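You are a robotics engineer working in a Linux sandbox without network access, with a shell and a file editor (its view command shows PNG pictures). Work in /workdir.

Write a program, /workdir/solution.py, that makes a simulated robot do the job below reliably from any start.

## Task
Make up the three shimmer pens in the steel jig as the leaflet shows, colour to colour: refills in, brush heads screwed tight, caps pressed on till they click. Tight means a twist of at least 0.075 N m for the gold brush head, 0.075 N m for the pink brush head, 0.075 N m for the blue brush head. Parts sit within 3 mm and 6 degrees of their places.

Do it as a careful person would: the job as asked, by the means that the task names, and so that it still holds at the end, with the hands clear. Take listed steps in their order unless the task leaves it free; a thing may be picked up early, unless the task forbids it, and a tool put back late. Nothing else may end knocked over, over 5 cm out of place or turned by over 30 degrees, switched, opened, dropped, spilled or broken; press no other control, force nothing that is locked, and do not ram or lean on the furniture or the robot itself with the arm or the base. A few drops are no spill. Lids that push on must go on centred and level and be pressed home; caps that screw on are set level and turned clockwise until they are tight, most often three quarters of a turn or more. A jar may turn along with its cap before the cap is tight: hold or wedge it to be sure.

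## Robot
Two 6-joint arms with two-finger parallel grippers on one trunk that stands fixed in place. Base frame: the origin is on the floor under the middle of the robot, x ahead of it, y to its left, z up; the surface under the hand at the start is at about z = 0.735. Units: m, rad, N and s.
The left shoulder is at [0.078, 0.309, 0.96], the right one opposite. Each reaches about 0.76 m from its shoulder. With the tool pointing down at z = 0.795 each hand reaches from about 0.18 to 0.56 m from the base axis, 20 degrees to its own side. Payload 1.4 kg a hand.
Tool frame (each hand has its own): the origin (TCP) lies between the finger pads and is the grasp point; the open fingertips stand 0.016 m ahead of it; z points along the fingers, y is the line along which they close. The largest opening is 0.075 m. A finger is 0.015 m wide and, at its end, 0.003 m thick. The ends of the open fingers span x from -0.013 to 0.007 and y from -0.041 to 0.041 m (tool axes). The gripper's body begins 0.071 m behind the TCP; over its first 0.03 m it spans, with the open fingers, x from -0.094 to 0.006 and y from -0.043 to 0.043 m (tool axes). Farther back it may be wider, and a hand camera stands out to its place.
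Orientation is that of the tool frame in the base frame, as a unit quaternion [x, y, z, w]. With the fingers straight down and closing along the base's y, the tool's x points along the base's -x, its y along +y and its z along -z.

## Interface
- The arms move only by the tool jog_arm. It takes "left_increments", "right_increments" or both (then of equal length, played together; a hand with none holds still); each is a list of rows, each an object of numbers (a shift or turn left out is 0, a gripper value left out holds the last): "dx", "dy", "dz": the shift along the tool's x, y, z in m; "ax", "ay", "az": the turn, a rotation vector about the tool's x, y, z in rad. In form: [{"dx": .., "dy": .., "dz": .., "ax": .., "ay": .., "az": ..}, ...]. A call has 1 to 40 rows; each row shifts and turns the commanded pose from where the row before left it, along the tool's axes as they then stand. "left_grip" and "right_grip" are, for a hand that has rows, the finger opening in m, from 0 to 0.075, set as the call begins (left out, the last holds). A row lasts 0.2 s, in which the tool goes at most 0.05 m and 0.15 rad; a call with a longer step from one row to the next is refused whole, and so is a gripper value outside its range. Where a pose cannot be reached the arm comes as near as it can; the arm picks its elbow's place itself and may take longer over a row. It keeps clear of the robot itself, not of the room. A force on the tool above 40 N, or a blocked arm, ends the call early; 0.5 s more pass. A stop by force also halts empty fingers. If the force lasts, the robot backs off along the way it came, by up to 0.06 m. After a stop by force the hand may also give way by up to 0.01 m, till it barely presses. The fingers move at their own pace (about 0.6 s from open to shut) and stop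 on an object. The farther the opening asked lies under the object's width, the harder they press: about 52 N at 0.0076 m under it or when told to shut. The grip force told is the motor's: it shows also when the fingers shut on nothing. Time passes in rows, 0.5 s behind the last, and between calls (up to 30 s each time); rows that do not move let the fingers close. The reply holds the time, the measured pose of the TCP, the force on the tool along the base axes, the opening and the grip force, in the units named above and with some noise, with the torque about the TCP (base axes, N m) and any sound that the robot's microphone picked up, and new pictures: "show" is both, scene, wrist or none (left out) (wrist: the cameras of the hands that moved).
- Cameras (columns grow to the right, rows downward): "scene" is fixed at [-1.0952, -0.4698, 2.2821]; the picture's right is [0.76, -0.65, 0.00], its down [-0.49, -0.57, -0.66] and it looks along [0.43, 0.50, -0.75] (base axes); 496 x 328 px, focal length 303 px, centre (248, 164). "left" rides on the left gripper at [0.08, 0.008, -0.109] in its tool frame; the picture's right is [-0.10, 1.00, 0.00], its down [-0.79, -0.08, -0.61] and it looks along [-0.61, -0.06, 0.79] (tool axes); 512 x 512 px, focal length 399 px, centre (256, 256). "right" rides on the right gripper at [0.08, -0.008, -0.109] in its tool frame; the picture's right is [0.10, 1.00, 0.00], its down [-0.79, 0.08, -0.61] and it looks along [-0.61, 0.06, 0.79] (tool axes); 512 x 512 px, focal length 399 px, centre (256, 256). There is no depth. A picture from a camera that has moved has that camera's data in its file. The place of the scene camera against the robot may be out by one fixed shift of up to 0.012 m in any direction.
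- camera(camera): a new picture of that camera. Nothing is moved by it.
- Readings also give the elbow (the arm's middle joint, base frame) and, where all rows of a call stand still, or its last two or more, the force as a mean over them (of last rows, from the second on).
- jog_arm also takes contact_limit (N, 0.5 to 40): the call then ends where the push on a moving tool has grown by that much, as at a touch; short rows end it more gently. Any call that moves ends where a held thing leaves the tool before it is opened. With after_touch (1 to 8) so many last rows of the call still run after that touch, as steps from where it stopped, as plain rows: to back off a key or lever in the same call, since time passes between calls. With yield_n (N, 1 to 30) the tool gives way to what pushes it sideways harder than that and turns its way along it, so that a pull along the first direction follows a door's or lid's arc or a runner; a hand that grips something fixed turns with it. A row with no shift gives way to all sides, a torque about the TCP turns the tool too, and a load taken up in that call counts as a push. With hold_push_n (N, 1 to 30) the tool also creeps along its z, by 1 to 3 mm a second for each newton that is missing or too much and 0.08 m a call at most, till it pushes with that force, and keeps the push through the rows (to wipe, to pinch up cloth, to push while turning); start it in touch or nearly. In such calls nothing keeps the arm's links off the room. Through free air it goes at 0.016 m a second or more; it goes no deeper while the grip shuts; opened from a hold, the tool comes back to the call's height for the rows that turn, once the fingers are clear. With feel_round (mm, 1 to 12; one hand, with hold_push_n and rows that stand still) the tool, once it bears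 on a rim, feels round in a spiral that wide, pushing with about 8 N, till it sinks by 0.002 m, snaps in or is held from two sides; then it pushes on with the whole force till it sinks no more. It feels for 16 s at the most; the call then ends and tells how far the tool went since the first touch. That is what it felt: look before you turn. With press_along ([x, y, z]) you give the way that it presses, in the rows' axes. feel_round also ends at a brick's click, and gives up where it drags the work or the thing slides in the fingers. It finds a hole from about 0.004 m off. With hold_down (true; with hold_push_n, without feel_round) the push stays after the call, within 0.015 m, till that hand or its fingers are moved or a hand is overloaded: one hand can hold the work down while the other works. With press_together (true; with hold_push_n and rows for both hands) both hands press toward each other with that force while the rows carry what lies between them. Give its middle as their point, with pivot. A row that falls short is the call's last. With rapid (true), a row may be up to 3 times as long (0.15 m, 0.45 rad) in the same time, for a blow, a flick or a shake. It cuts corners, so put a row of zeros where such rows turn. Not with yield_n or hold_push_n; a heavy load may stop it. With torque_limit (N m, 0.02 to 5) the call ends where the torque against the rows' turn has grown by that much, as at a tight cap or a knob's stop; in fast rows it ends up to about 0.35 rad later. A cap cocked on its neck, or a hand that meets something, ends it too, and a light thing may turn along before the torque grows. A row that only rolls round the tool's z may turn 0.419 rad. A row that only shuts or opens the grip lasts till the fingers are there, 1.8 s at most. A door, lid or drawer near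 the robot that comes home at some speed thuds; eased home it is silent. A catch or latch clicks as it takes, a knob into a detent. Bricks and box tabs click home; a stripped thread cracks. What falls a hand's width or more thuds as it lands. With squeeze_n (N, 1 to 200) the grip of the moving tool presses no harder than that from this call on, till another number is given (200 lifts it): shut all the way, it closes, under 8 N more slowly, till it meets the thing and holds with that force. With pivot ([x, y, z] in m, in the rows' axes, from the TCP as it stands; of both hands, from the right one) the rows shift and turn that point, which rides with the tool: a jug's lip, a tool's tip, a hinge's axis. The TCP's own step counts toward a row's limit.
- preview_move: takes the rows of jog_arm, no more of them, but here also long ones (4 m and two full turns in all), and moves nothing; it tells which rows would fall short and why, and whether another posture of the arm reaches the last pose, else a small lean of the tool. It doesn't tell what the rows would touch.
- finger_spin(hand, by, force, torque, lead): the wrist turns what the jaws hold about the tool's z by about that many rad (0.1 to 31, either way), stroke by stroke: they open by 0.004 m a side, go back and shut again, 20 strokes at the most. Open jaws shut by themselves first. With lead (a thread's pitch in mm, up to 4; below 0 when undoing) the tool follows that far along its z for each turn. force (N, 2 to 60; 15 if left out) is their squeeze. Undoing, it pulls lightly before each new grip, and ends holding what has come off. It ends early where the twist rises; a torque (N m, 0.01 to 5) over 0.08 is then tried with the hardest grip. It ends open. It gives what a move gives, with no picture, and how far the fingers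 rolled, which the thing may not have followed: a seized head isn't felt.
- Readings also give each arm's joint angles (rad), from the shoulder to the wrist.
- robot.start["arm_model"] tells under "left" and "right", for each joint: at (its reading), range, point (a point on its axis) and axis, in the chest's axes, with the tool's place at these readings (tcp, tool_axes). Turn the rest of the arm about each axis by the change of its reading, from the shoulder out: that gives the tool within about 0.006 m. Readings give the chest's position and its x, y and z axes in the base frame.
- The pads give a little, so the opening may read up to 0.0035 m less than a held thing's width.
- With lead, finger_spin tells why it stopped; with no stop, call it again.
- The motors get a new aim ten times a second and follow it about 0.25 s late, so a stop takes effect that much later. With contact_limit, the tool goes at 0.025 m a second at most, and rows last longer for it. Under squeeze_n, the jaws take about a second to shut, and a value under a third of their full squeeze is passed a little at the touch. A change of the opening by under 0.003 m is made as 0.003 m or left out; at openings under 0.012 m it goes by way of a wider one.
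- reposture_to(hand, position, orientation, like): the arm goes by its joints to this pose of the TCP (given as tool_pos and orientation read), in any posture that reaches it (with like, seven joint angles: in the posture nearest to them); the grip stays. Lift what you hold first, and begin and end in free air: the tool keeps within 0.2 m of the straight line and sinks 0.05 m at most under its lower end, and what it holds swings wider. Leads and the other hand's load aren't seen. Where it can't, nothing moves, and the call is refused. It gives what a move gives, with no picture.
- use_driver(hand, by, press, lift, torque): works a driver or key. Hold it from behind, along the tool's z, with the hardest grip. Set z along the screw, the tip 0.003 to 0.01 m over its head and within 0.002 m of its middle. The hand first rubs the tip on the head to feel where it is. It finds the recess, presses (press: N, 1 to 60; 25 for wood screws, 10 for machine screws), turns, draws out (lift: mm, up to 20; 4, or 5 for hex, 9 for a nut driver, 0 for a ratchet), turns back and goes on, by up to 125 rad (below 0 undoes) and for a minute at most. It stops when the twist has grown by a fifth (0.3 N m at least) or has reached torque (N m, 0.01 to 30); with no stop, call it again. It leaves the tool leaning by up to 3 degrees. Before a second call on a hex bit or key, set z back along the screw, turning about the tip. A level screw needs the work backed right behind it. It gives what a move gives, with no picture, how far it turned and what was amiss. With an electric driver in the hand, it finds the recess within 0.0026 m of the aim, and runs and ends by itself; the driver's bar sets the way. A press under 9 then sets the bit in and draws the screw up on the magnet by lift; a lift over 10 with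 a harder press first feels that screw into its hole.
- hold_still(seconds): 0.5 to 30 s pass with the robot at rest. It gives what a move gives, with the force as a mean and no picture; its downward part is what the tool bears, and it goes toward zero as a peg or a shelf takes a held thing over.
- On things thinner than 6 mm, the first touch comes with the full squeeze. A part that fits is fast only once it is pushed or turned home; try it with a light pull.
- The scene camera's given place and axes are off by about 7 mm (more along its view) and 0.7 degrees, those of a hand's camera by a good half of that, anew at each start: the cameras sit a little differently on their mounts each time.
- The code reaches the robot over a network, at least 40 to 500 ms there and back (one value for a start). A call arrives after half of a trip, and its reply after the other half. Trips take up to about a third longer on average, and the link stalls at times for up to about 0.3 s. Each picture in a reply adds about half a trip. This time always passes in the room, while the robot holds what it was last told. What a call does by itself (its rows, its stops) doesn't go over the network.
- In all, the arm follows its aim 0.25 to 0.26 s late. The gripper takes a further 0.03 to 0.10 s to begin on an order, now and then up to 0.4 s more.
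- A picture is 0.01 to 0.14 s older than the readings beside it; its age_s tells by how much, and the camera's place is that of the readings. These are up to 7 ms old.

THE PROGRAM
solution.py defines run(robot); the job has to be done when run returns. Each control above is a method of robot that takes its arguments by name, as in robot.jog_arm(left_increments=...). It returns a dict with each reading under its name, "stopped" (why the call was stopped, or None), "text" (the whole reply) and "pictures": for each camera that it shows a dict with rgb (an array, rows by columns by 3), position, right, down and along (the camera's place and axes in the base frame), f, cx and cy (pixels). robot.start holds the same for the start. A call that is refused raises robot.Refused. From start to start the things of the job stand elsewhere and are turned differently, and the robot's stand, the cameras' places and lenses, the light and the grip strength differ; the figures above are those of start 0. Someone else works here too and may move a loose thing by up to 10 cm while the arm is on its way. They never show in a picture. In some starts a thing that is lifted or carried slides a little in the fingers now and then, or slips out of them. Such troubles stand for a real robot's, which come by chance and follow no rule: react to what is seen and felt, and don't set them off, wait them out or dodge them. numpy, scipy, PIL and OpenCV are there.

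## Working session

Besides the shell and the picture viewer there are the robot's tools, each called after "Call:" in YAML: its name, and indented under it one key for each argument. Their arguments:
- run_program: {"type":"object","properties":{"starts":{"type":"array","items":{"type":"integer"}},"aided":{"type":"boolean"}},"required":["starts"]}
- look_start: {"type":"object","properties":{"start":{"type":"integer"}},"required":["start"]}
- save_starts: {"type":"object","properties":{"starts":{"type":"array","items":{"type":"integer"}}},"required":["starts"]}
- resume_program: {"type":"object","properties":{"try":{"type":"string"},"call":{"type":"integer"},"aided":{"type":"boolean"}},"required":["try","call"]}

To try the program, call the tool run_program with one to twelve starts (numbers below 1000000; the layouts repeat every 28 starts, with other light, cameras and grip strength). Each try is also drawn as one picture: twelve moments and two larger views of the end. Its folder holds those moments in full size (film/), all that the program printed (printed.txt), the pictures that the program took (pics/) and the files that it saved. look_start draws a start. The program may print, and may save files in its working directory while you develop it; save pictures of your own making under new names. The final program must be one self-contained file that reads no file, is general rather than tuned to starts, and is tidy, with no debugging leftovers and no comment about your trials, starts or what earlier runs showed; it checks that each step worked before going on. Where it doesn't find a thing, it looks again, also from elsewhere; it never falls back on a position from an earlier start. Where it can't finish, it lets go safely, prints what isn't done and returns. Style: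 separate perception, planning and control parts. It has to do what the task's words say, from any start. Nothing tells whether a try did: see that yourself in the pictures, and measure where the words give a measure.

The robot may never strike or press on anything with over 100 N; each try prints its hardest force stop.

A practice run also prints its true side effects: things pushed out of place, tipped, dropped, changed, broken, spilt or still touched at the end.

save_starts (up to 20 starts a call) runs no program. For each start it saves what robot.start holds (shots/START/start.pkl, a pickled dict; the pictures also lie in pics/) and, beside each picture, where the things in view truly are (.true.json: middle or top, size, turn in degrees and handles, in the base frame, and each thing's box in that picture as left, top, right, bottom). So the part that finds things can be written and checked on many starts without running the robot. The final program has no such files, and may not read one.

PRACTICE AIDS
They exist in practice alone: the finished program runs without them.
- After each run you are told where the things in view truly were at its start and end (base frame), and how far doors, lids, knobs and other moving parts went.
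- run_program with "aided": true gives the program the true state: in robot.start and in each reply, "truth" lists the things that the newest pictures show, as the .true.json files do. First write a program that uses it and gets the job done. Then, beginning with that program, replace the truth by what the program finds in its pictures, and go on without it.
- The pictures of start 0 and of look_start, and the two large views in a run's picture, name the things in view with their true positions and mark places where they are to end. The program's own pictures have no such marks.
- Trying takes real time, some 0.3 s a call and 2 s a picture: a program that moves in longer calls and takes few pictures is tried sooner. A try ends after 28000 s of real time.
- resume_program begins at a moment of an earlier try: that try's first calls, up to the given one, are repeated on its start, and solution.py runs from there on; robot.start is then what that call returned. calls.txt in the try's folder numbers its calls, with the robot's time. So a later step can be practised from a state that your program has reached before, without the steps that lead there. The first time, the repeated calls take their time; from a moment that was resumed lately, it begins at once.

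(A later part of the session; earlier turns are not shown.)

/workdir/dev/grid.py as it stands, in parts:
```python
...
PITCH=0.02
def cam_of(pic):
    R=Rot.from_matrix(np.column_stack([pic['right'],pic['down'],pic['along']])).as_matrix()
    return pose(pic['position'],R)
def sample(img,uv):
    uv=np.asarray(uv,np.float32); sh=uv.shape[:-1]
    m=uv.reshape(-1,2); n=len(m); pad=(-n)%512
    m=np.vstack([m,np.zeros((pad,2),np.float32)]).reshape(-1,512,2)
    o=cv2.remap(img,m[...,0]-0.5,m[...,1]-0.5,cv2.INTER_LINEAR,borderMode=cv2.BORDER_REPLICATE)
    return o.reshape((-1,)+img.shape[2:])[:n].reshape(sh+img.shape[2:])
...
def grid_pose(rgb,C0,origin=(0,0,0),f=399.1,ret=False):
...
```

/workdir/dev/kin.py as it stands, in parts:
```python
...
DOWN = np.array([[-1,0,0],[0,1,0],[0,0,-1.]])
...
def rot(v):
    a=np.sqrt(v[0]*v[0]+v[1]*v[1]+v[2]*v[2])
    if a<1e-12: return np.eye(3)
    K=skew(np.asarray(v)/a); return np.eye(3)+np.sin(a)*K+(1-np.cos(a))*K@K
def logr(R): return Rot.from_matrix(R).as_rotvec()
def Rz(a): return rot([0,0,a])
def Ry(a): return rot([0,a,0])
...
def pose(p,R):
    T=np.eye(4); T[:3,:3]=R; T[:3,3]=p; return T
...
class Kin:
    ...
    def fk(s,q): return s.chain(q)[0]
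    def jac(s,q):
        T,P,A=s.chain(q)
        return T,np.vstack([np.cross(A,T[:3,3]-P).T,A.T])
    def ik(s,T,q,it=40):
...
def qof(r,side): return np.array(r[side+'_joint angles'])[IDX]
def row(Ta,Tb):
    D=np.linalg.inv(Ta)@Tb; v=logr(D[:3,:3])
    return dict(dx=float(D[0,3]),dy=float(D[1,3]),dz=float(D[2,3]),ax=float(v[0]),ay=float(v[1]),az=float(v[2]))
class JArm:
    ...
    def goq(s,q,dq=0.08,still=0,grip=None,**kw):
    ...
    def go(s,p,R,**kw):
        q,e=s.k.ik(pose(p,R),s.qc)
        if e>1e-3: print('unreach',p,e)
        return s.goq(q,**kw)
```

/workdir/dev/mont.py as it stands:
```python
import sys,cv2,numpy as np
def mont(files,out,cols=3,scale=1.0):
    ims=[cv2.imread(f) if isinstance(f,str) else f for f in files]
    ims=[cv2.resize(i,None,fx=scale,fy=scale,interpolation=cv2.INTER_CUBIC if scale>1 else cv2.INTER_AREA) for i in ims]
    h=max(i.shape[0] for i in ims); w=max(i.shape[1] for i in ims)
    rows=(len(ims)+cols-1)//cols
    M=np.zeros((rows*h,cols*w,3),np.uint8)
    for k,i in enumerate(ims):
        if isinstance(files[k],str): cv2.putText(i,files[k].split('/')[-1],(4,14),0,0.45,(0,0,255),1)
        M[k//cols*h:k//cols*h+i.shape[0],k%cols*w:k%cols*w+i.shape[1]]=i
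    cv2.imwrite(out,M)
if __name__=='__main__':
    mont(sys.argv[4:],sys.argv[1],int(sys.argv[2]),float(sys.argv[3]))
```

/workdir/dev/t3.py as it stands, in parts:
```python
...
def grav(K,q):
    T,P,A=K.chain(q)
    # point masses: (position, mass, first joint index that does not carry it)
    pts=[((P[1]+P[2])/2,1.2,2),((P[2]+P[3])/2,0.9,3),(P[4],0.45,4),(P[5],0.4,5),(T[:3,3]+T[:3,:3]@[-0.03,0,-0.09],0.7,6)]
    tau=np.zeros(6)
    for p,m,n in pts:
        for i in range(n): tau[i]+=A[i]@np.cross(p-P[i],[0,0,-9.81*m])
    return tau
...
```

```bash
cd /workdir; python3 -c "
import sys; sys.path.insert(0,'dev')
from mont import *
import pickle,glob
D=pickle.load(open(sorted(glob.glob('runs/*_start0/log.pkl'))[-1],'rb'))
mont([(255*(s[3]['rgb'][::-1,::-1,::-1]/255.)**0.6).astype('u1') for s in D['shots']],'/tmp/m.png',3,1.0)
"
```

```text
(no output)
```

View /tmp/m.png

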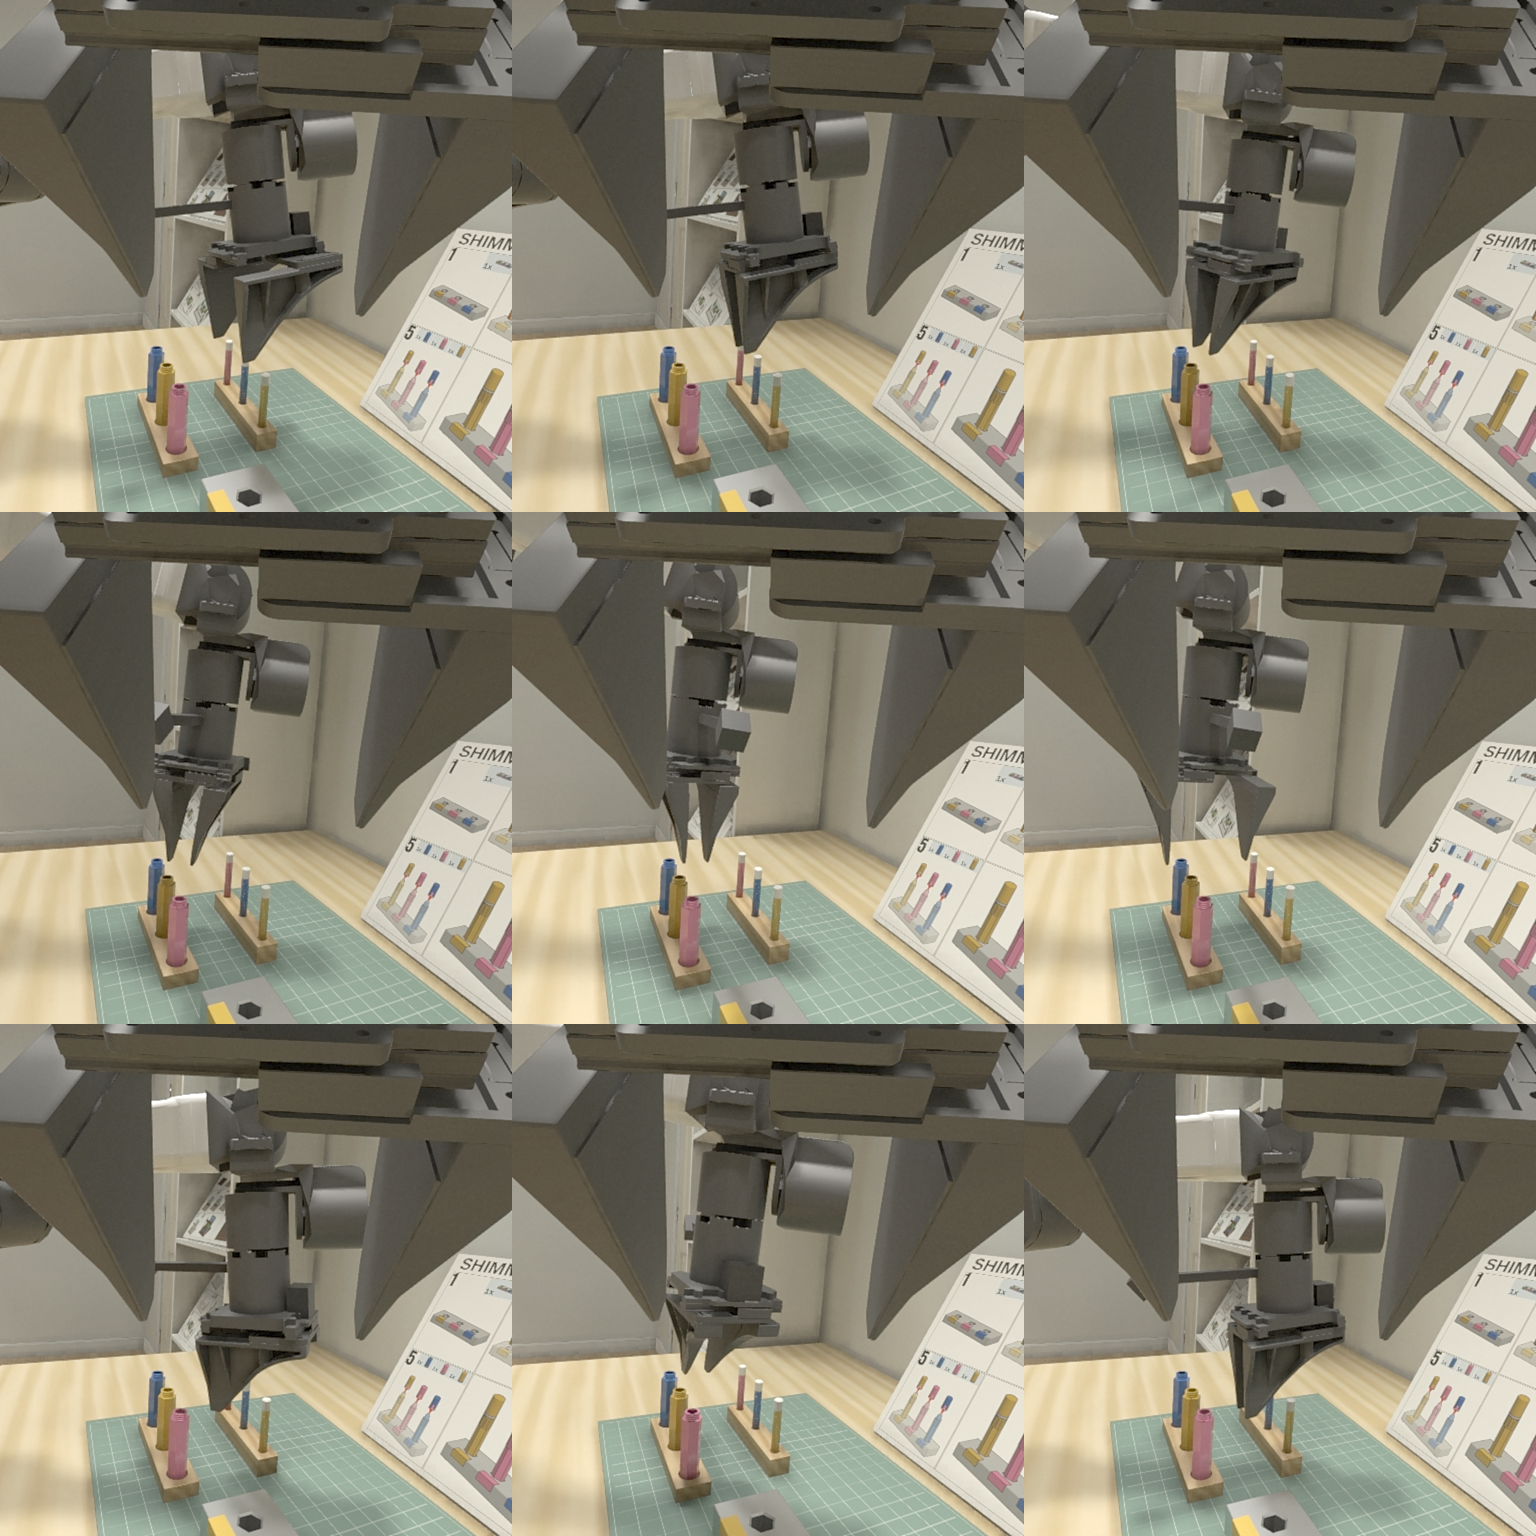

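```bash
cd /workdir; python3 -c "
import sys; sys.path.insert(0,'dev')
from mont import *
import pickle,glob
D=pickle.load(open('runs/006_start0/log.pkl','rb'))
S=D['shots']
print([S[i][2]['right_gripper_width'] for i in (15,16,17,18,19)])
mont([(255*(S[i][3]['rgb'][150:500,:,::-1]/255.)**0.55).astype('u1') for i in (15,17,18,19)],'/tmp/m.png',2,1.7)
"
```

```text
[0.0748, 0.05, 0.03, 0.0178, 0.0]
```

View /tmp/m.png

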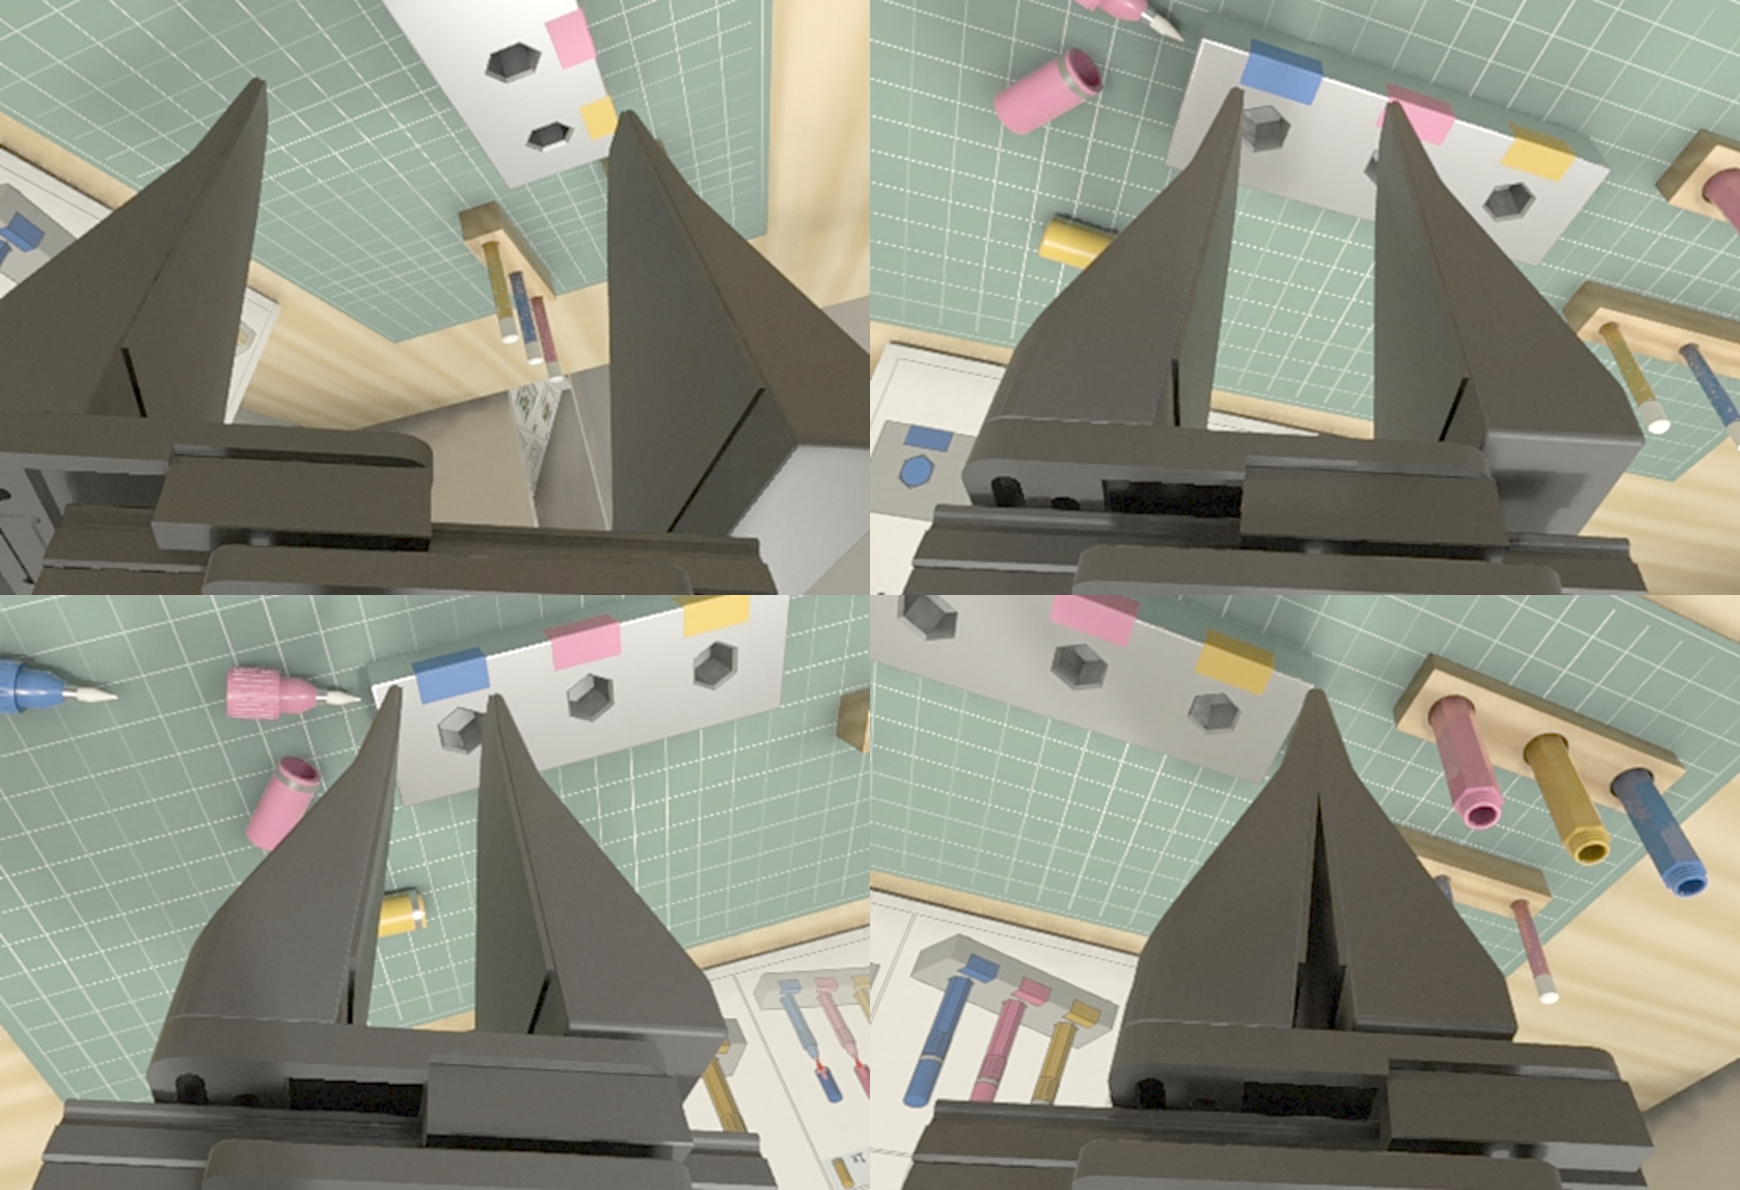

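```bash
cd /workdir; cat > dev/t4.py <<'E'
import sys,time; sys.path.insert(0,'dev')
from grid import *
from scipy.optimize import least_squares
exec(open('dev/t3.py').read().split('for st in')[0].split('least_squares')[1])
cams=[]
for st in (0,2,5,7):
    D=pickle.load(open(f'runs/006_start{st}/log.pkl','rb')); G=pickle.load(open(f'/tmp/g{st}.pkl','rb'))
    for sd in ('right','left'):
        K=Kin(D['start'],sd)
        S=[(s,g) for s,g in zip(D['shots'],G) if s[0]==sd]
        M0=np.linalg.inv(K.T0)@cam_of(D['start']['pictures'][sd])
        Q=[K.ik(cam_of(s[3])@np.linalg.inv(M0),qof(s[2],sd))[0] for s,g in S]
        Qp=[K.at]+Q[:-1]; TG=[grav(K,q) for q in Q]
        def res(x):
            o=[]
            for (s,g),q,qp,tg in zip(S,Q,Qp,TG):
                dq=x[:6]+x[18:24]*tg+x[24:30]*np.clip(tg/0.15-np.sign(q-qp),-1,1)
                B=pose(K.pt[0],np.eye(3)); C=B@xf(x[12:18])@np.linalg.inv(B)@K.fk(q+dq)@M0@xf(x[6:12])
                e=(g['C']-C)[:3,3]; e[:2]-=PITCH*np.round(e[:2]/PITCH)
                o.append(np.r_[e*1000,logr(g['C'][:3,:3]@C[:3,:3].T)*300])
            return np.array(o)
        pr=np.r_[[0.05]*6,[0.004]*3,[0.006]*3,[0.008]*3,[0.01]*3,[0.01]*6,[0.004]*6]
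        x=np.zeros(30)
        x=least_squares(lambda x:np.r_[res(x)[:,3:].ravel(),x/pr*2],x).x
        o=least_squares(lambda x:np.r_[res(x).ravel()/0.5,x/pr],x,loss='soft_l1'); x=o.x
        cov=np.linalg.inv(o.jac.T@o.jac)[6:12,6:12]
        print(st,sd,np.round(res(x).std(0),2),np.round(x[6:12]*1e3,1),np.round(np.sqrt(np.diag(cov))*1e3,1),np.round(x[18:30]*1e3,1))
        cams.append(dict(st=st,sd=sd,M0=M0,m=x[6:12],cov=cov,x=x,pics=[(s[2][sd+'_gripper_width'],s[3]['rgb']) for s,g in S if s[2][sd+'_gripper_width']>0.01]))
pickle.dump(cams,open('/tmp/cams.pkl','wb'))
E
python3 dev/t4.py
cat > dev/t5.py <<'E'
import sys,time; sys.path.insert(0,'dev')
from grid import *
from scipy.optimize import least_squares
def xf(x): return pose(x[:3],rot(x[3:]))
cams=pickle.load(open('/tmp/cams.pkl','rb'))
def proj(M,P):
    c=(P-M[:3,3])@M[:3,:3]; return c[:,:2]/c[:,2:]*399.1+256
c=cams[0]; M=c['M0']@xf(c['m'])
def tri(a,wa,b,wb):
    f=lambda p:np.r_[proj(M,np.array([[p[0],-(wa/2+p[1]),p[2]]]))[0]-a,proj(M,np.array([[p[0],-(wb/2+p[1]),p[2]]]))[0]-b]
    return least_squares(f,[0,0,0]).x
m=lambda u,v:np.array([u/1.7,v/1.7+150])
tip=tri(m(258,79),.0748,m(366,89),.03); kink=tri(m(186,157),.0748,m(322,170),.03); far=tri(m(166,322),.03,m(218,913-595),.0178)
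print(tip,kink,far)
def onpad(a,dy=0.0):
    return np.insert(least_squares(lambda p:proj(M,np.array([[p[0],-(.0748/2+dy),p[1]]]))[0]-a,[0,0]).x,1,dy)
V=np.array([far,kink,tip+[0,0.001,0],tip-[0,0.001,0],onpad(m(268,112)),onpad(m(257,205)),onpad(m(232,380),0.001)])
print(V*1000)
SEG=[(0,1,8),(1,2,6),(2,3,1),(3,4,2),(4,5,5),(5,6,7)]
def segs(V,M,w,sg):
    P=V.copy(); P[:,1]=sg*(w/2+V[:,1]); return proj(M,P)
def measure(V,ms,rng):
    obs=[]
    for ci,c in enumerate(cams):
        M=c['M0']@xf(ms[ci])
        for w,rgb in c['pics']:
            g=cv2.GaussianBlur(rgb.astype('f4').mean(2),(0,0),0.6)
            for sg in (-1,1):
                U=segs(V,M,w,sg); A=[]
                for a,b,n in SEG:
                    if a>=3 and w<0.025: continue
                    d=U[b]-U[a]; d/=np.linalg.norm(d); nr=sg*np.array([-d[1],d[0]])
                    for t in (np.arange(n)+1)/(n+1):
                        p=U[a]+t*(U[b]-U[a])
                        if not(12<p[0]<500): continue
                        s=np.arange(-rng,rng+.1,0.5); pr=sample(g,p+s[:,None]*nr)
                        dd=pr[2:]-pr[:-2]; sc=dd*(np.r_[pr[:1].repeat(3),pr[:-5]]<65); k=np.argmax(sc)
                        if sc[k]<10 or k in (0,len(dd)-1): continue
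                        lo,hi=max(k-3,0),k+4; ww=np.maximum(dd[lo:hi]-dd[k]*.3,0)
                        A.append((a,b,*(p+nr*(ww@s[1:-1][lo:hi])/ww.sum())))
                if A: obs.append((ci,w,sg,np.array(A)))
    return obs
ms=np.array([c['m'] for c in cams]); V0=V.copy()
for rng in (10,6,4,4):
    obs=measure(V,ms,rng)
    def res(x,raw=False):
        V=x[:21].reshape(7,3); ms=x[21:].reshape(-1,6); o=[]
        Ms=[c['M0']@xf(m) for c,m in zip(cams,ms)]
        for ci,w,sg,A in obs:
            U=segs(V,Ms[ci],w,sg); a,b=U[A[:,0].astype(int)],U[A[:,1].astype(int)]; d=b-a; d/=np.linalg.norm(d,axis=1)[:,None]
            e=A[:,2:]-a; o.append(e[:,0]*d[:,1]-e[:,1]*d[:,0])
        o=np.concatenate(o)
        if raw: return o
        return np.r_[o/0.5,np.concatenate([np.linalg.cholesky(np.linalg.inv(c['cov'])).T@(m-c['m']) for c,m in zip(cams,ms)]),(V-V0).ravel()/0.002]
    o=least_squares(res,np.r_[V.ravel(),ms.ravel()],loss='soft_l1',x_scale=0.001,max_nfev=12); V=o.x[:21].reshape(7,3); ms=o.x[21:].reshape(-1,6)
    r=res(o.x,True); print(len(r),np.median(np.abs(r)),np.mean(np.abs(r)<0.7))
print(np.round(V*1000,2))
for c,m in zip(cams,ms): print(np.round(m*1e3,1),np.round((m-c['m'])*1e3,1))
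E
time python3 dev/t5.py
```

```text
0 right [0.5  0.59 0.31 0.33 0.3  0.63] [-1.5  1.2  0.9 -0.5 -1.9 -0.5] [0.8 0.4 0.6 0.9 3.8 4.8] [-0.   0.5  1.2  3.9  5.7  0.9  2.3  0.   0.   2.2  2.6  1.1]
0 left [0.31 0.5  0.44 0.3  0.31 0.46] [ 3.3 -0.1  1.6 -2.8  2.1  0.6] [0.8 0.4 0.4 0.7 3.8 4.8] [-0.   0.1 -0.   5.1 10.5 -0.1  1.8  0.1  0.1  2.4  2.2  0.9]
2 right [0.57 0.75 0.3  0.29 0.38 0.52] [ 1.4  1.4 -5.6  0.6  0.3  0. ] [0.8 0.4 0.6 0.9 3.6 4.7] [ 0.   0.7 -0.1  7.3  6.6 -0.2  2.4  0.  -0.1  1.5  2.8  1.1]
2 left [5.57 2.87 4.34 0.21 0.41 0.44] [-26.3   2.8  25.8   3.3   1.    3.7] [0.9 0.7 0.8 0.8 4.3 5.5] [-0.   0.3  5.2 -1.   7.8 -3.4  2.1  0.1 -0.2  3.3  2.1  1.1]
5 right [0.41 0.7  0.55 0.27 0.39 0.61] [-1.1  0.7 -0.9  9.7 -1.6 -0.9] [0.8 0.4 0.6 0.9 3.7 4.8] [-0.   0.3 -0.2  5.9  4.9 -1.7  2.5  0.  -0.1  2.6  2.7  1. ]
5 left [0.48 0.7  0.46 0.22 0.38 0.56] [-2.3 -1.   6.2  5.2  0.3  1.5] [0.8 0.4 0.4 0.7 3.7 4.8] [-0.   0.3 -2.   7.  11.3 -0.   2.4  0.   0.   2.7  2.1  1.2]
7 right [0.46 0.8  0.5  0.34 0.51 0.62] [-2.   1.3 -6.4  2.4 -2.2 -0.4] [0.8 0.4 0.6 1.  3.8 4.8] [-0.   0.3  0.4  7.7  4.1 -2.9  1.7  0.1 -0.   2.3  3.7  2.3]
7 left [0.36 0.56 0.46 0.27 0.32 0.6 ] [-2.6  0.2  3.8  2.7 -1.  -0. ] [0.8 0.4 0.4 0.7 3.7 4.7] [-0.  -0.1 -0.4  3.9 12.7  3.   1.9  0.1  0.1  2.9  2.   2.1]
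[0.0062 0.0033 0.0142] [ 0.0097  0.008  -0.0191] [ 0.0133  0.0216 -0.0557]
[[ 13.3396  21.6465 -55.7377]
 [  9.6834   7.9829 -19.1033]
 [  6.2455   4.3208  14.1523]
 [  6.2455   2.3208  14.1523]
 [  3.1297   0.       6.9123]
 [ -9.4731   0.      -7.3852]
 [-32.3306   1.     -31.7864]]
6190 0.37833949032759373 0.730048465266559
6856 0.11042046920489224 0.9706826137689615
6358 0.11003346436525319 0.966341616860648
6369 0.11252762916184622 0.965928717224054
[[  6.49  24.76 -55.03]
 [  6.08   7.57 -12.75]
 [  6.1    3.03  12.78]
 [ 24.93   0.15  14.13]
 [  1.14   0.08  19.42]
 [-16.56   0.02   1.39]
 [-42.08   1.72 -26.9 ]]
[-0.3  1.7  1.8  0.3 -0.8  0.5] [1.2 0.5 0.8 0.8 1.1 1. ]
[ 4.2  0.   1.7 -3.  -0.8  4.3] [ 0.9  0.1  0.  -0.2 -2.8  3.7]
[ 1.   0.9 -7.   2.6  1.3 -0.2] [-0.4 -0.5 -1.3  2.   1.  -0.2]
[-24.4   1.9  30.8   2.9 -13.8  23. ] [  1.9  -0.9   5.   -0.4 -14.8  19.3]
[ 0.6  0.7 -1.3  9.7 -5.1  3.5] [ 1.8 -0.1 -0.5 -0.1 -3.6  4.4]
[-2.6 -0.4  5.4  3.5  0.8 -1.2] [-0.3  0.5 -0.8 -1.7  0.6 -2.8]
[-2.9  1.3 -7.1  3.3 -3.8  1. ] [-0.9  0.  -0.7  0.9 -1.6  1.4]
[-3.1  0.5  3.9  2.7 -0.7 -2.4] [-0.6  0.3  0.1 -0.   0.3 -2.4]
real	0m22.319s
user	0m27.323s
sys	0m0.128s
```

```bash
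cd /workdir; sed -i "s|^cams=pickle.load(open('/tmp/cams.pkl','rb'))|cams=pickle.load(open('/tmp/cams.pkl','rb')); del cams[3]|; s|(V-V0).ravel()/0.002\]|(V-V0).ravel()/0.002,(V[2:4,0]-0.006)/1e-5,(V[2,2]-V[3,2])/1e-5]|; s|SEG=.*|SEG=[(0,1,8),(1,2,6),(2,3,1),(4,5,5),(5,6,7)]|" dev/t5.py; python3 dev/t5.py | tail -16
cat > dev/t6.py <<'E'
import sys,time; sys.path.insert(0,'dev')
from grid import *
exec(open('dev/t3.py').read().split('for st in')[0].split('least_squares')[1])
cams=pickle.load(open('/tmp/cams.pkl','rb'))
D=pickle.load(open('runs/007_start0/log.pkl','rb'))
def tool(c,r):
    K=Kin(D['start'],c['sd']); q=qof(r,c['sd']); x=c['x']; tg=grav(K,q)
    B=pose(K.pt[0],np.eye(3)); return B@xf(x[12:18])@np.linalg.inv(B)@K.fk(q+x[:6]+x[18:24]*tg)
out=[]
for i in (0,6,8):
    s=D['shots'][i]; C=tool(cams[0],s[2])@cams[0]['M0']@xf(cams[0]['m']); T=tool(cams[1],s[2])
    w=s[2]['left_gripper_width']
    X,Z=np.meshgrid(np.arange(0.11,-0.13,-0.0004),np.arange(-0.26,0.04,0.0004))
    Y=np.where(Z>-0.05,-w/2-0.004,0)
    P=np.stack([X,Y,Z],-1)@T[:3,:3].T+T[:3,3]; c=(P-C[:3,3])@C[:3,:3]
    im=sample(s[3]['rgb'],c[...,:2]/c[...,2:]*399.1+256); im=(255*(im[...,::-1]/255.)**0.55).astype('u1').copy()
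    for x in np.arange(-0.12,0.11,0.02):
        for z in np.arange(-0.26,0.04,0.02): cv2.circle(im,(int(round((0.11-x)/.0004)),int(round((z+.26)/.0004))),3 if abs(x)+abs(z)<1e-6 else 1,(0,0,255),-1)
    out.append(im)
cv2.imwrite('/tmp/m.png',np.hstack(out))
E
python3 dev/t6.py
```

```text
6358 0.12732104878624195 0.9855300408933627
6356 0.11130203286586937 0.986626809314034
[[  6.37  23.98 -55.21]
 [  6.2    7.55 -15.55]
 [  6.     2.45  13.9 ]
 [  6.     3.81  13.84]
 [ -2.84   0.04  13.73]
 [-16.94   0.04  -1.58]
 [-38.9    1.48 -26.1 ]]
[-0.2  3.1 -0.2 -0.7 -1.3  0.2] [ 1.3  1.9 -1.2 -0.2  0.7  0.8]
[ 3.9  1.5 -0.3 -3.4  1.1  3.3] [ 0.6  1.5 -2.  -0.6 -1.   2.8]
[ 1.   2.3 -9.   1.2  0.7 -0.3] [-0.3  0.9 -3.3  0.6  0.4 -0.3]
[ 0.4  2.2 -3.3  9.4 -3.4  1.7] [ 1.5  1.4 -2.4 -0.3 -1.8  2.6]
[-2.5  1.1  3.4  3.8  0.6 -0.4] [-0.3  2.1 -2.8 -1.3  0.3 -2. ]
[-3.   2.8 -9.1  2.5 -3.1  0.1] [-1.   1.4 -2.7  0.1 -0.9  0.4]
[-3.1  1.9  2.   2.4 -1.  -1.6] [-0.5  1.8 -1.9 -0.3 -0.  -1.6]
```

View /tmp/m.png

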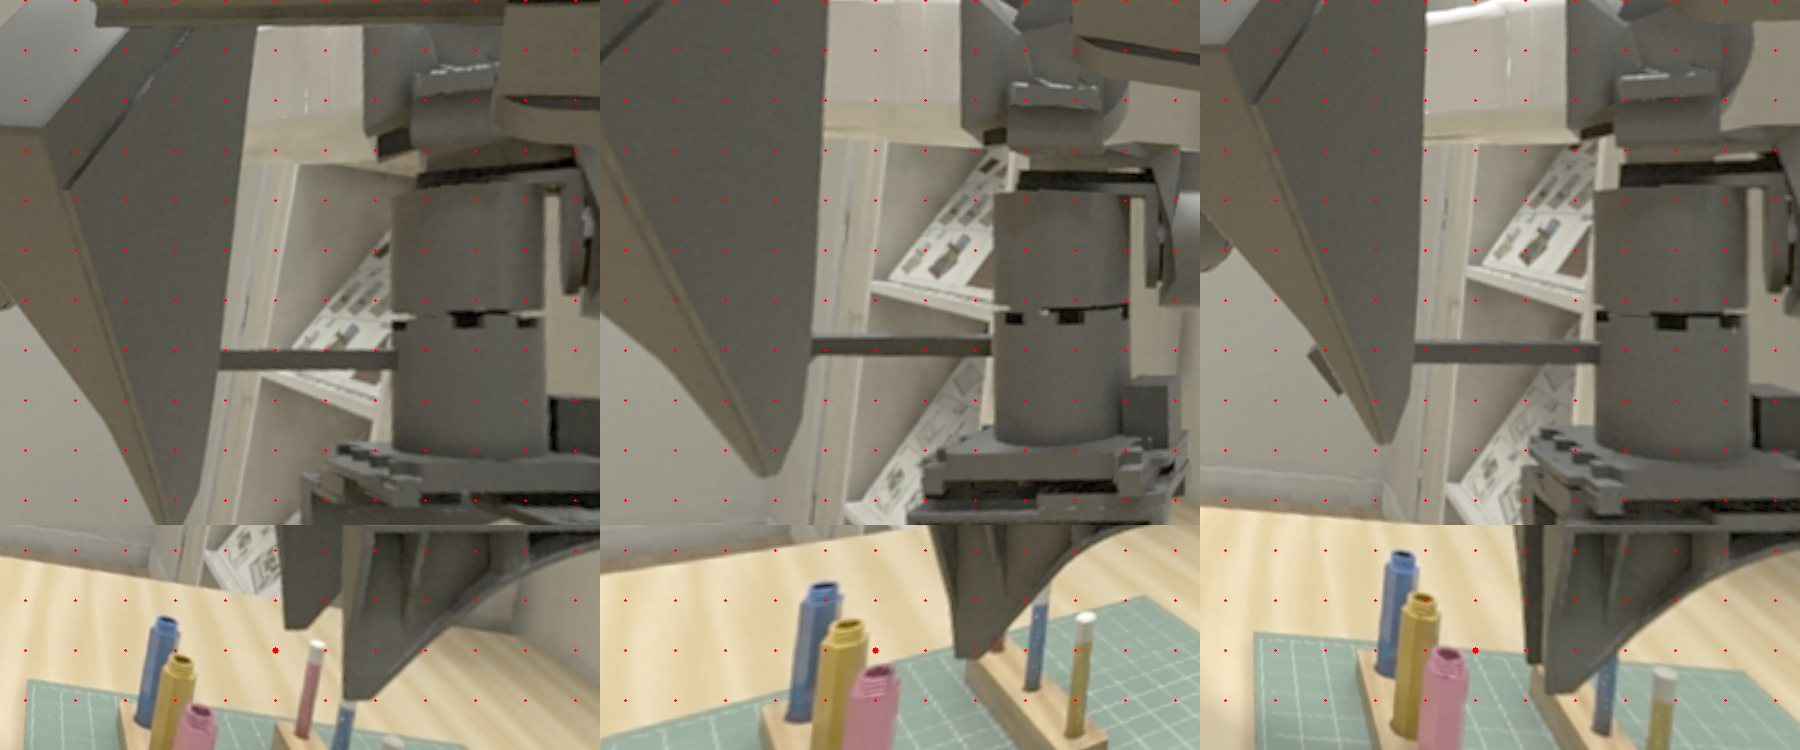

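```bash
cd /workdir; cat > dev/t7.py <<'E'
import sys,time; sys.path.insert(0,'dev')
from grid import *
from mont import mont
Y0={0:-0.07,2:0.03,5:0.08,7:-0.02}
out=[]
for st in (0,2,5,7):
    D=pickle.load(open(f'runs/006_start{st}/log.pkl','rb')); G=pickle.load(open(f'/tmp/g{st}.pkl','rb'))
    for sd in ('right','left'):
        best=None
        for s,g in zip(D['shots'],G):
            if s[0]!=sd: continue
            C=g['C']; P=np.array([[0.505+a*0.032,Y0[st]+b*0.095,0.771] for a,b in((1,1),(1,-1),(-1,-1),(-1,1))])
            c=(P-C[:3,3])@C[:3,:3]; U=c[:,:2]/c[:,2:]*399.1+256
            sc=np.linalg.norm(U.mean(0)-[256,130])
            if best is None or sc<best[0]: best=(sc,s,U,g)
        _,s,U,g=best; im=s[3]['rgb'][...,::-1].copy()
        cv2.polylines(im,[np.round(U).astype('i4')],True,(0,0,255),1)
        cv2.putText(im,f"{st} {sd} {np.round((g['C']-cam_of(s[3]))[:3,3]*1000)}",(5,20),0,0.6,(0,255,255),2)
        out.append(im[:330])
mont(out,'/tmp/m.png',4,0.85)
E
python3 dev/t7.py
```

```text
(no output)
```

View /tmp/m.png

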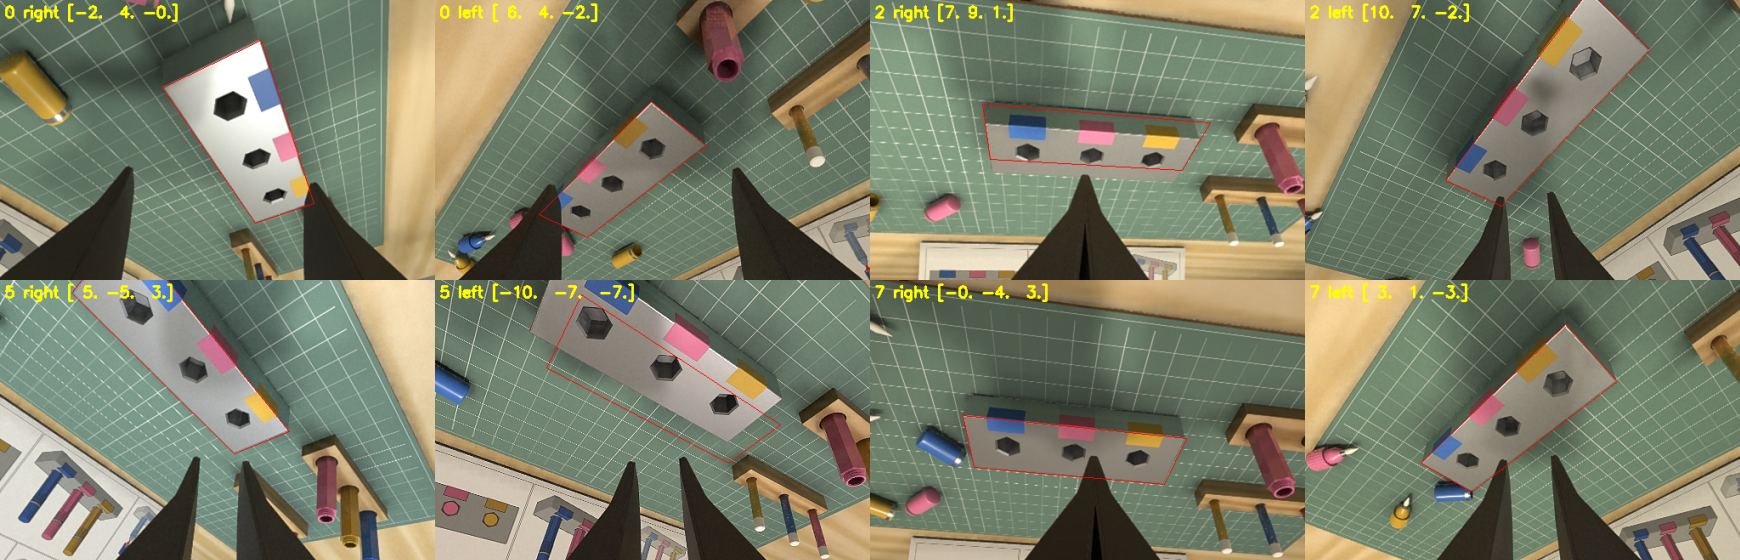

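```bash
cd /workdir; cat > dev/t8.py <<'E'
exec(open('dev/t6.py').read().split('out=[]')[0])
for i in (0,6,8):
    s=D['shots'][i]; C=tool(cams[0],s[2])@cams[0]['M0']@xf(cams[0]['m'])
    g=grid_pose(s[3]['rgb'],C,(0.395,0.26,0.741))
    print(g['frac'],np.round((g['C']-C)[:3,3]*1e3,1),np.degrees(logr(g['C'][:3,:3]@C[:3,:3].T)),np.degrees(logr(g['C'][:3,:3]@cam_of(s[3])[:3,:3].T)),qof(s[2],'right'),qof(s[2],'left'),s[2]['left_tool_pos'],tool(cams[1],s[2])[:3,3])
D6=pickle.load(open('runs/006_start0/log.pkl','rb')); D4=pickle.load(open('runs/004_start0/log.pkl','rb'))
for l in D4[5:9]:
    p=list(l['pictures'].values())[0]; g=grid_pose(p['rgb'],cam_of(p),(0.395,0.26,0.741))
    print(g['frac'],np.round((g['C']-cam_of(p))[:3,3]*1e3,1),np.degrees(logr(g['C'][:3,:3]@cam_of(p)[:3,:3].T)))
print(D6['start']['pictures']['right']['position'],D['start']['pictures']['right']['position'],D6['start']['pictures']['right']['along'],D['start']['pictures']['right']['along'])
print(np.abs(D6['start']['pictures']['right']['rgb'].astype(int)-D['start']['pictures']['right']['rgb']).mean())
E
python3 dev/t8.py
```

```text
0.9887640449438202 [-1.9  0.5  2. ] [-0.2608  0.1836 -0.3045] [-0.5565 -1.2342 -1.8381] [ 0.187  0.07   1.801  0.733  0.983 -0.723] [0.456 1.175 0.326 1.438 1.564 0.447] [0.5118, 0.0557, 0.8954] [0.4741 0.0597 0.8922]
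0.9900095147478591 [-1.7  0.5  1.5] [-0.2162  0.0683 -0.25  ] [-0.483  -1.2665 -1.7965] [ 0.187  0.068  1.803  0.733  0.981 -0.724] [ 0.517  1.265  0.293  1.454  1.566 -0.271] [0.5044, 0.0599, 0.8585] [0.467  0.0644 0.8565]
0.9892209701126898 [-2.2  0.9  1.8] [-0.2667  0.1378 -0.2042] [-0.5313 -1.2833 -1.7867] [ 0.187  0.068  1.803  0.731  0.981 -0.724] [0.454 1.26  0.326 1.435 1.566 0.442] [0.5062, 0.06, 0.8533] [0.4691 0.0643 0.851 ]
0.9882934872217642 [-1.   4.5 -6.2] [-0.4943 -2.6068 -1.3887]
0.9911842491918895 [-0.4  3.9 -5.4] [-1.0806 -2.2593 -1.4832]
0.9762423714036618 [ 4.3  3.4 -1.5] [ 1.6298  0.6338 -0.1421]
0.9520280008235537 [ 3.7  2.7 -0.6] [ 1.7521  1.0447 -0.0954]
[ 0.161  -0.4966  1.075 ] [ 0.161  -0.4966  1.075 ] [ 0.5994  0.0511 -0.7987] [ 0.5994  0.0511 -0.7987]
0.0
```

```bash
cd /workdir; cat > dev/e5.py <<'E'
def run(robot):
    log=[]; data=[]
    rng=np.random.default_rng(0)
    half=np.array([7,19,14,13,10,11])*1e-3
    for side,sg in (('right',-1),('left',1)):
        A=JArm(robot,side,log)
        r=A.go([0.5,0.1*sg,0.93],Rz(-0.4*sg)@Ry(-0.7)@DOWN,still=3)
        q0=A.qc.copy()
        for k in range(160):
            mode=k%2
            qm=qof(r,side)
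            e=half*(rng.uniform(-2.6,2.6,6))*(1.3 if mode else 1)
            e=np.where(np.abs(qm-q0)>0.05,np.abs(e)*np.sign(q0-qm),e)
            T0=A.k.fk(A.qc); T1=A.k.fk(qm+e)
            if mode==0:
                rows=[row(T0,T1),dict(dx=0.)]; A.qc=qm+e
            else:
                rows=[row(T0,T1),row(T1,A.k.fk(qm))]; A.qc=qm
            r2=robot.jog_arm(**{side+'_increments':rows})
            data.append((side,mode,e,qof(r2,side)-qm)); r=r2
            if mode==0: r=A.goq(qof(r,side))
        A.goq(A.k.at)
    pickle.dump(data,open('log.pkl','wb'))
E
cat dev/kin.py dev/e5.py > solution.py; cat > dev/plot.py <<'E'
import numpy as np,cv2
def scatter(series,xr,yr,W=280,H=240,title='',line=False):
    im=np.full((H,W,3),255,'u1')
    X=lambda x:int((x-xr[0])/(xr[1]-xr[0])*(W-1)); Y=lambda y:int((yr[1]-y)/(yr[1]-yr[0])*(H-1))
    st=lambda r:[s for s in (0.01,0.02,0.05,0.1,0.2,0.5,1,2,5,10,20,50,100,200) if (r[1]-r[0])/s<13][0]
    for x in np.arange(np.ceil(xr[0]/st(xr)),xr[1]/st(xr))*st(xr): cv2.line(im,(X(x),0),(X(x),H),(120,120,120) if abs(x)<1e-9 else (225,225,225)); cv2.putText(im,'%g'%x,(X(x)-6,H-3),0,0.28,(0,0,0))
    for y in np.arange(np.ceil(yr[0]/st(yr)),yr[1]/st(yr))*st(yr): cv2.line(im,(0,Y(y)),(W,Y(y)),(120,120,120) if abs(y)<1e-9 else (225,225,225)); cv2.putText(im,'%g'%y,(1,Y(y)+3),0,0.28,(0,0,0))
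    for (xs,ys),c in zip(series,[(0,0,255),(255,0,0),(0,160,0),(0,160,220),(200,0,200),(0,0,0)]):
        P=[(X(x),Y(y)) for x,y in zip(xs,ys)]
        for p in P: cv2.circle(im,p,1,c,-1)
        if line: cv2.polylines(im,[np.array(P,'i4')],False,c)
    cv2.putText(im,title,(30,12),0,0.45,(0,0,0)); cv2.rectangle(im,(0,0),(W-1,H-1),(0,0,0)); return im
E
```

```text
(no output)
```

Call:
run_program:
  starts: [0,2]

```text
start 0: the program crashed; ended at 156 s after 160 calls; force stops 0; side effects: none; picture: runs/008_start0/film.png
truly, at the start (base frame, m): gold pen barrel middle [0.47, 0.15, 0.783], turned -90.0 degrees; blue pen barrel middle [0.47, 0.205, 0.783], turned -90.0 degrees; gold brush head middle [0.445, -0.37, 0.751], turned -128.0 degrees; pink brush head middle [0.477, -0.198, 0.752], turned 161.0 degrees; blue pen cap middle [0.574, -0.421, 0.749], turned -140.0 degrees; blue t-shirt middle [0.391, -0.806, 0.765], its own corners (two of the hem, then the upper outer ends) [[0.359, -0.818, 0.744], [0.385, -0.825, 0.736], [0.449, -0.893, 0.736], [0.364, -0.707, 0.737]], the middle of its top edge [0.435, -0.79, 0.737], 21% lying open
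truly, at the end (base frame, m): gold pen barrel middle [0.47, 0.15, 0.783], turned -90.0 degrees; gold shimmer refill middle [0.57, 0.095, 0.783], turned -90.0 degrees; blue pen barrel middle [0.47, 0.205, 0.783], turned -90.0 degrees; gold pen cap middle [0.614, -0.19, 0.751], turned 175.0 degrees; steel pen jig middle [0.505, -0.07, 0.756], turned -90.0 degrees; green project board middle [0.555, -0.07, 0.749], turned -90.0 degrees; shimmer pen leaflet middle [0.84, -0.081, 0.868], turned -92.0 degrees
Traceback (most recent call last):
  File "solution.py", line 92, in run
    r2=robot.jog_arm(**{side+'_increments':rows})
Refused: row 2 steps farther than a row can; nothing moved

start 2: the program ran to its end; ended at 526 s after 484 calls; force stops 0; side effects: none; picture: runs/008_start2/film.png
truly, at the start (base frame, m): pink pen barrel middle [0.47, 0.195, 0.783], turned -90.0 degrees; pink shimmer refill middle [0.57, 0.305, 0.783], turned -90.0 degrees; pink pen cap middle [0.634, -0.133, 0.752], turned -139.0 degrees; blue brush head middle [0.383, -0.222, 0.746], turned 69.0 degrees; blue pen cap middle [0.568, -0.321, 0.749], turned -26.0 degrees; blue t-shirt middle [0.391, -0.706, 0.765], its own corners (two of the hem, then the upper outer ends) [[0.359, -0.718, 0.744], [0.385, -0.724, 0.736], [0.45, -0.793, 0.736], [0.364, -0.607, 0.737]], the middle of its top edge [0.435, -0.69, 0.737], 21% lying open
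truly, at the end (base frame, m): pink pen barrel middle [0.47, 0.195, 0.783], turned -90.0 degrees; pink shimmer refill middle [0.57, 0.305, 0.783], turned -90.0 degrees; pink pen cap middle [0.634, -0.133, 0.752], turned -139.0 degrees; blue brush head middle [0.383, -0.222, 0.746], turned 69.0 degrees; blue pen cap middle [0.568, -0.321, 0.749], turned -26.0 degrees; blue t-shirt middle [0.391, -0.706, 0.765], its own corners (two of the hem, then the upper outer ends) [[0.359, -0.718, 0.744], [0.385, -0.724, 0.736], [0.45, -0.793, 0.736], [0.364, -0.607, 0.737]], the middle of its top edge [0.435, -0.69, 0.737], 21% lying open
```

```bash
cd /workdir; python3 -c "
import sys; sys.path.insert(0,'dev')
from plot import *
import pickle,glob
Ds=[pickle.load(open(f,'rb')) for f in sorted(glob.glob('runs/008*/log.pkl'))]
rows=[]
for mode in (0,1):
    r=[]
    for j in range(6):
        S=[([d[2][j]*1e3 for d in D if d[0]==sd and d[1]==mode],[d[3][j]*1e3 for d in D if d[0]==sd and d[1]==mode]) for D in Ds for sd in ('right','left')]
        m=np.abs(S[0][0]).max()
        r.append(scatter(S,(-m,m),(-m*.7,m*.7),W=520,H=300,title=f'mode {mode} j{j}'))
    rows+=[np.hstack(r[:3]),np.hstack(r[3:])]
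cv2.imwrite('/tmp/m.png',np.vstack(rows))
"
```

```text
(no output)
```

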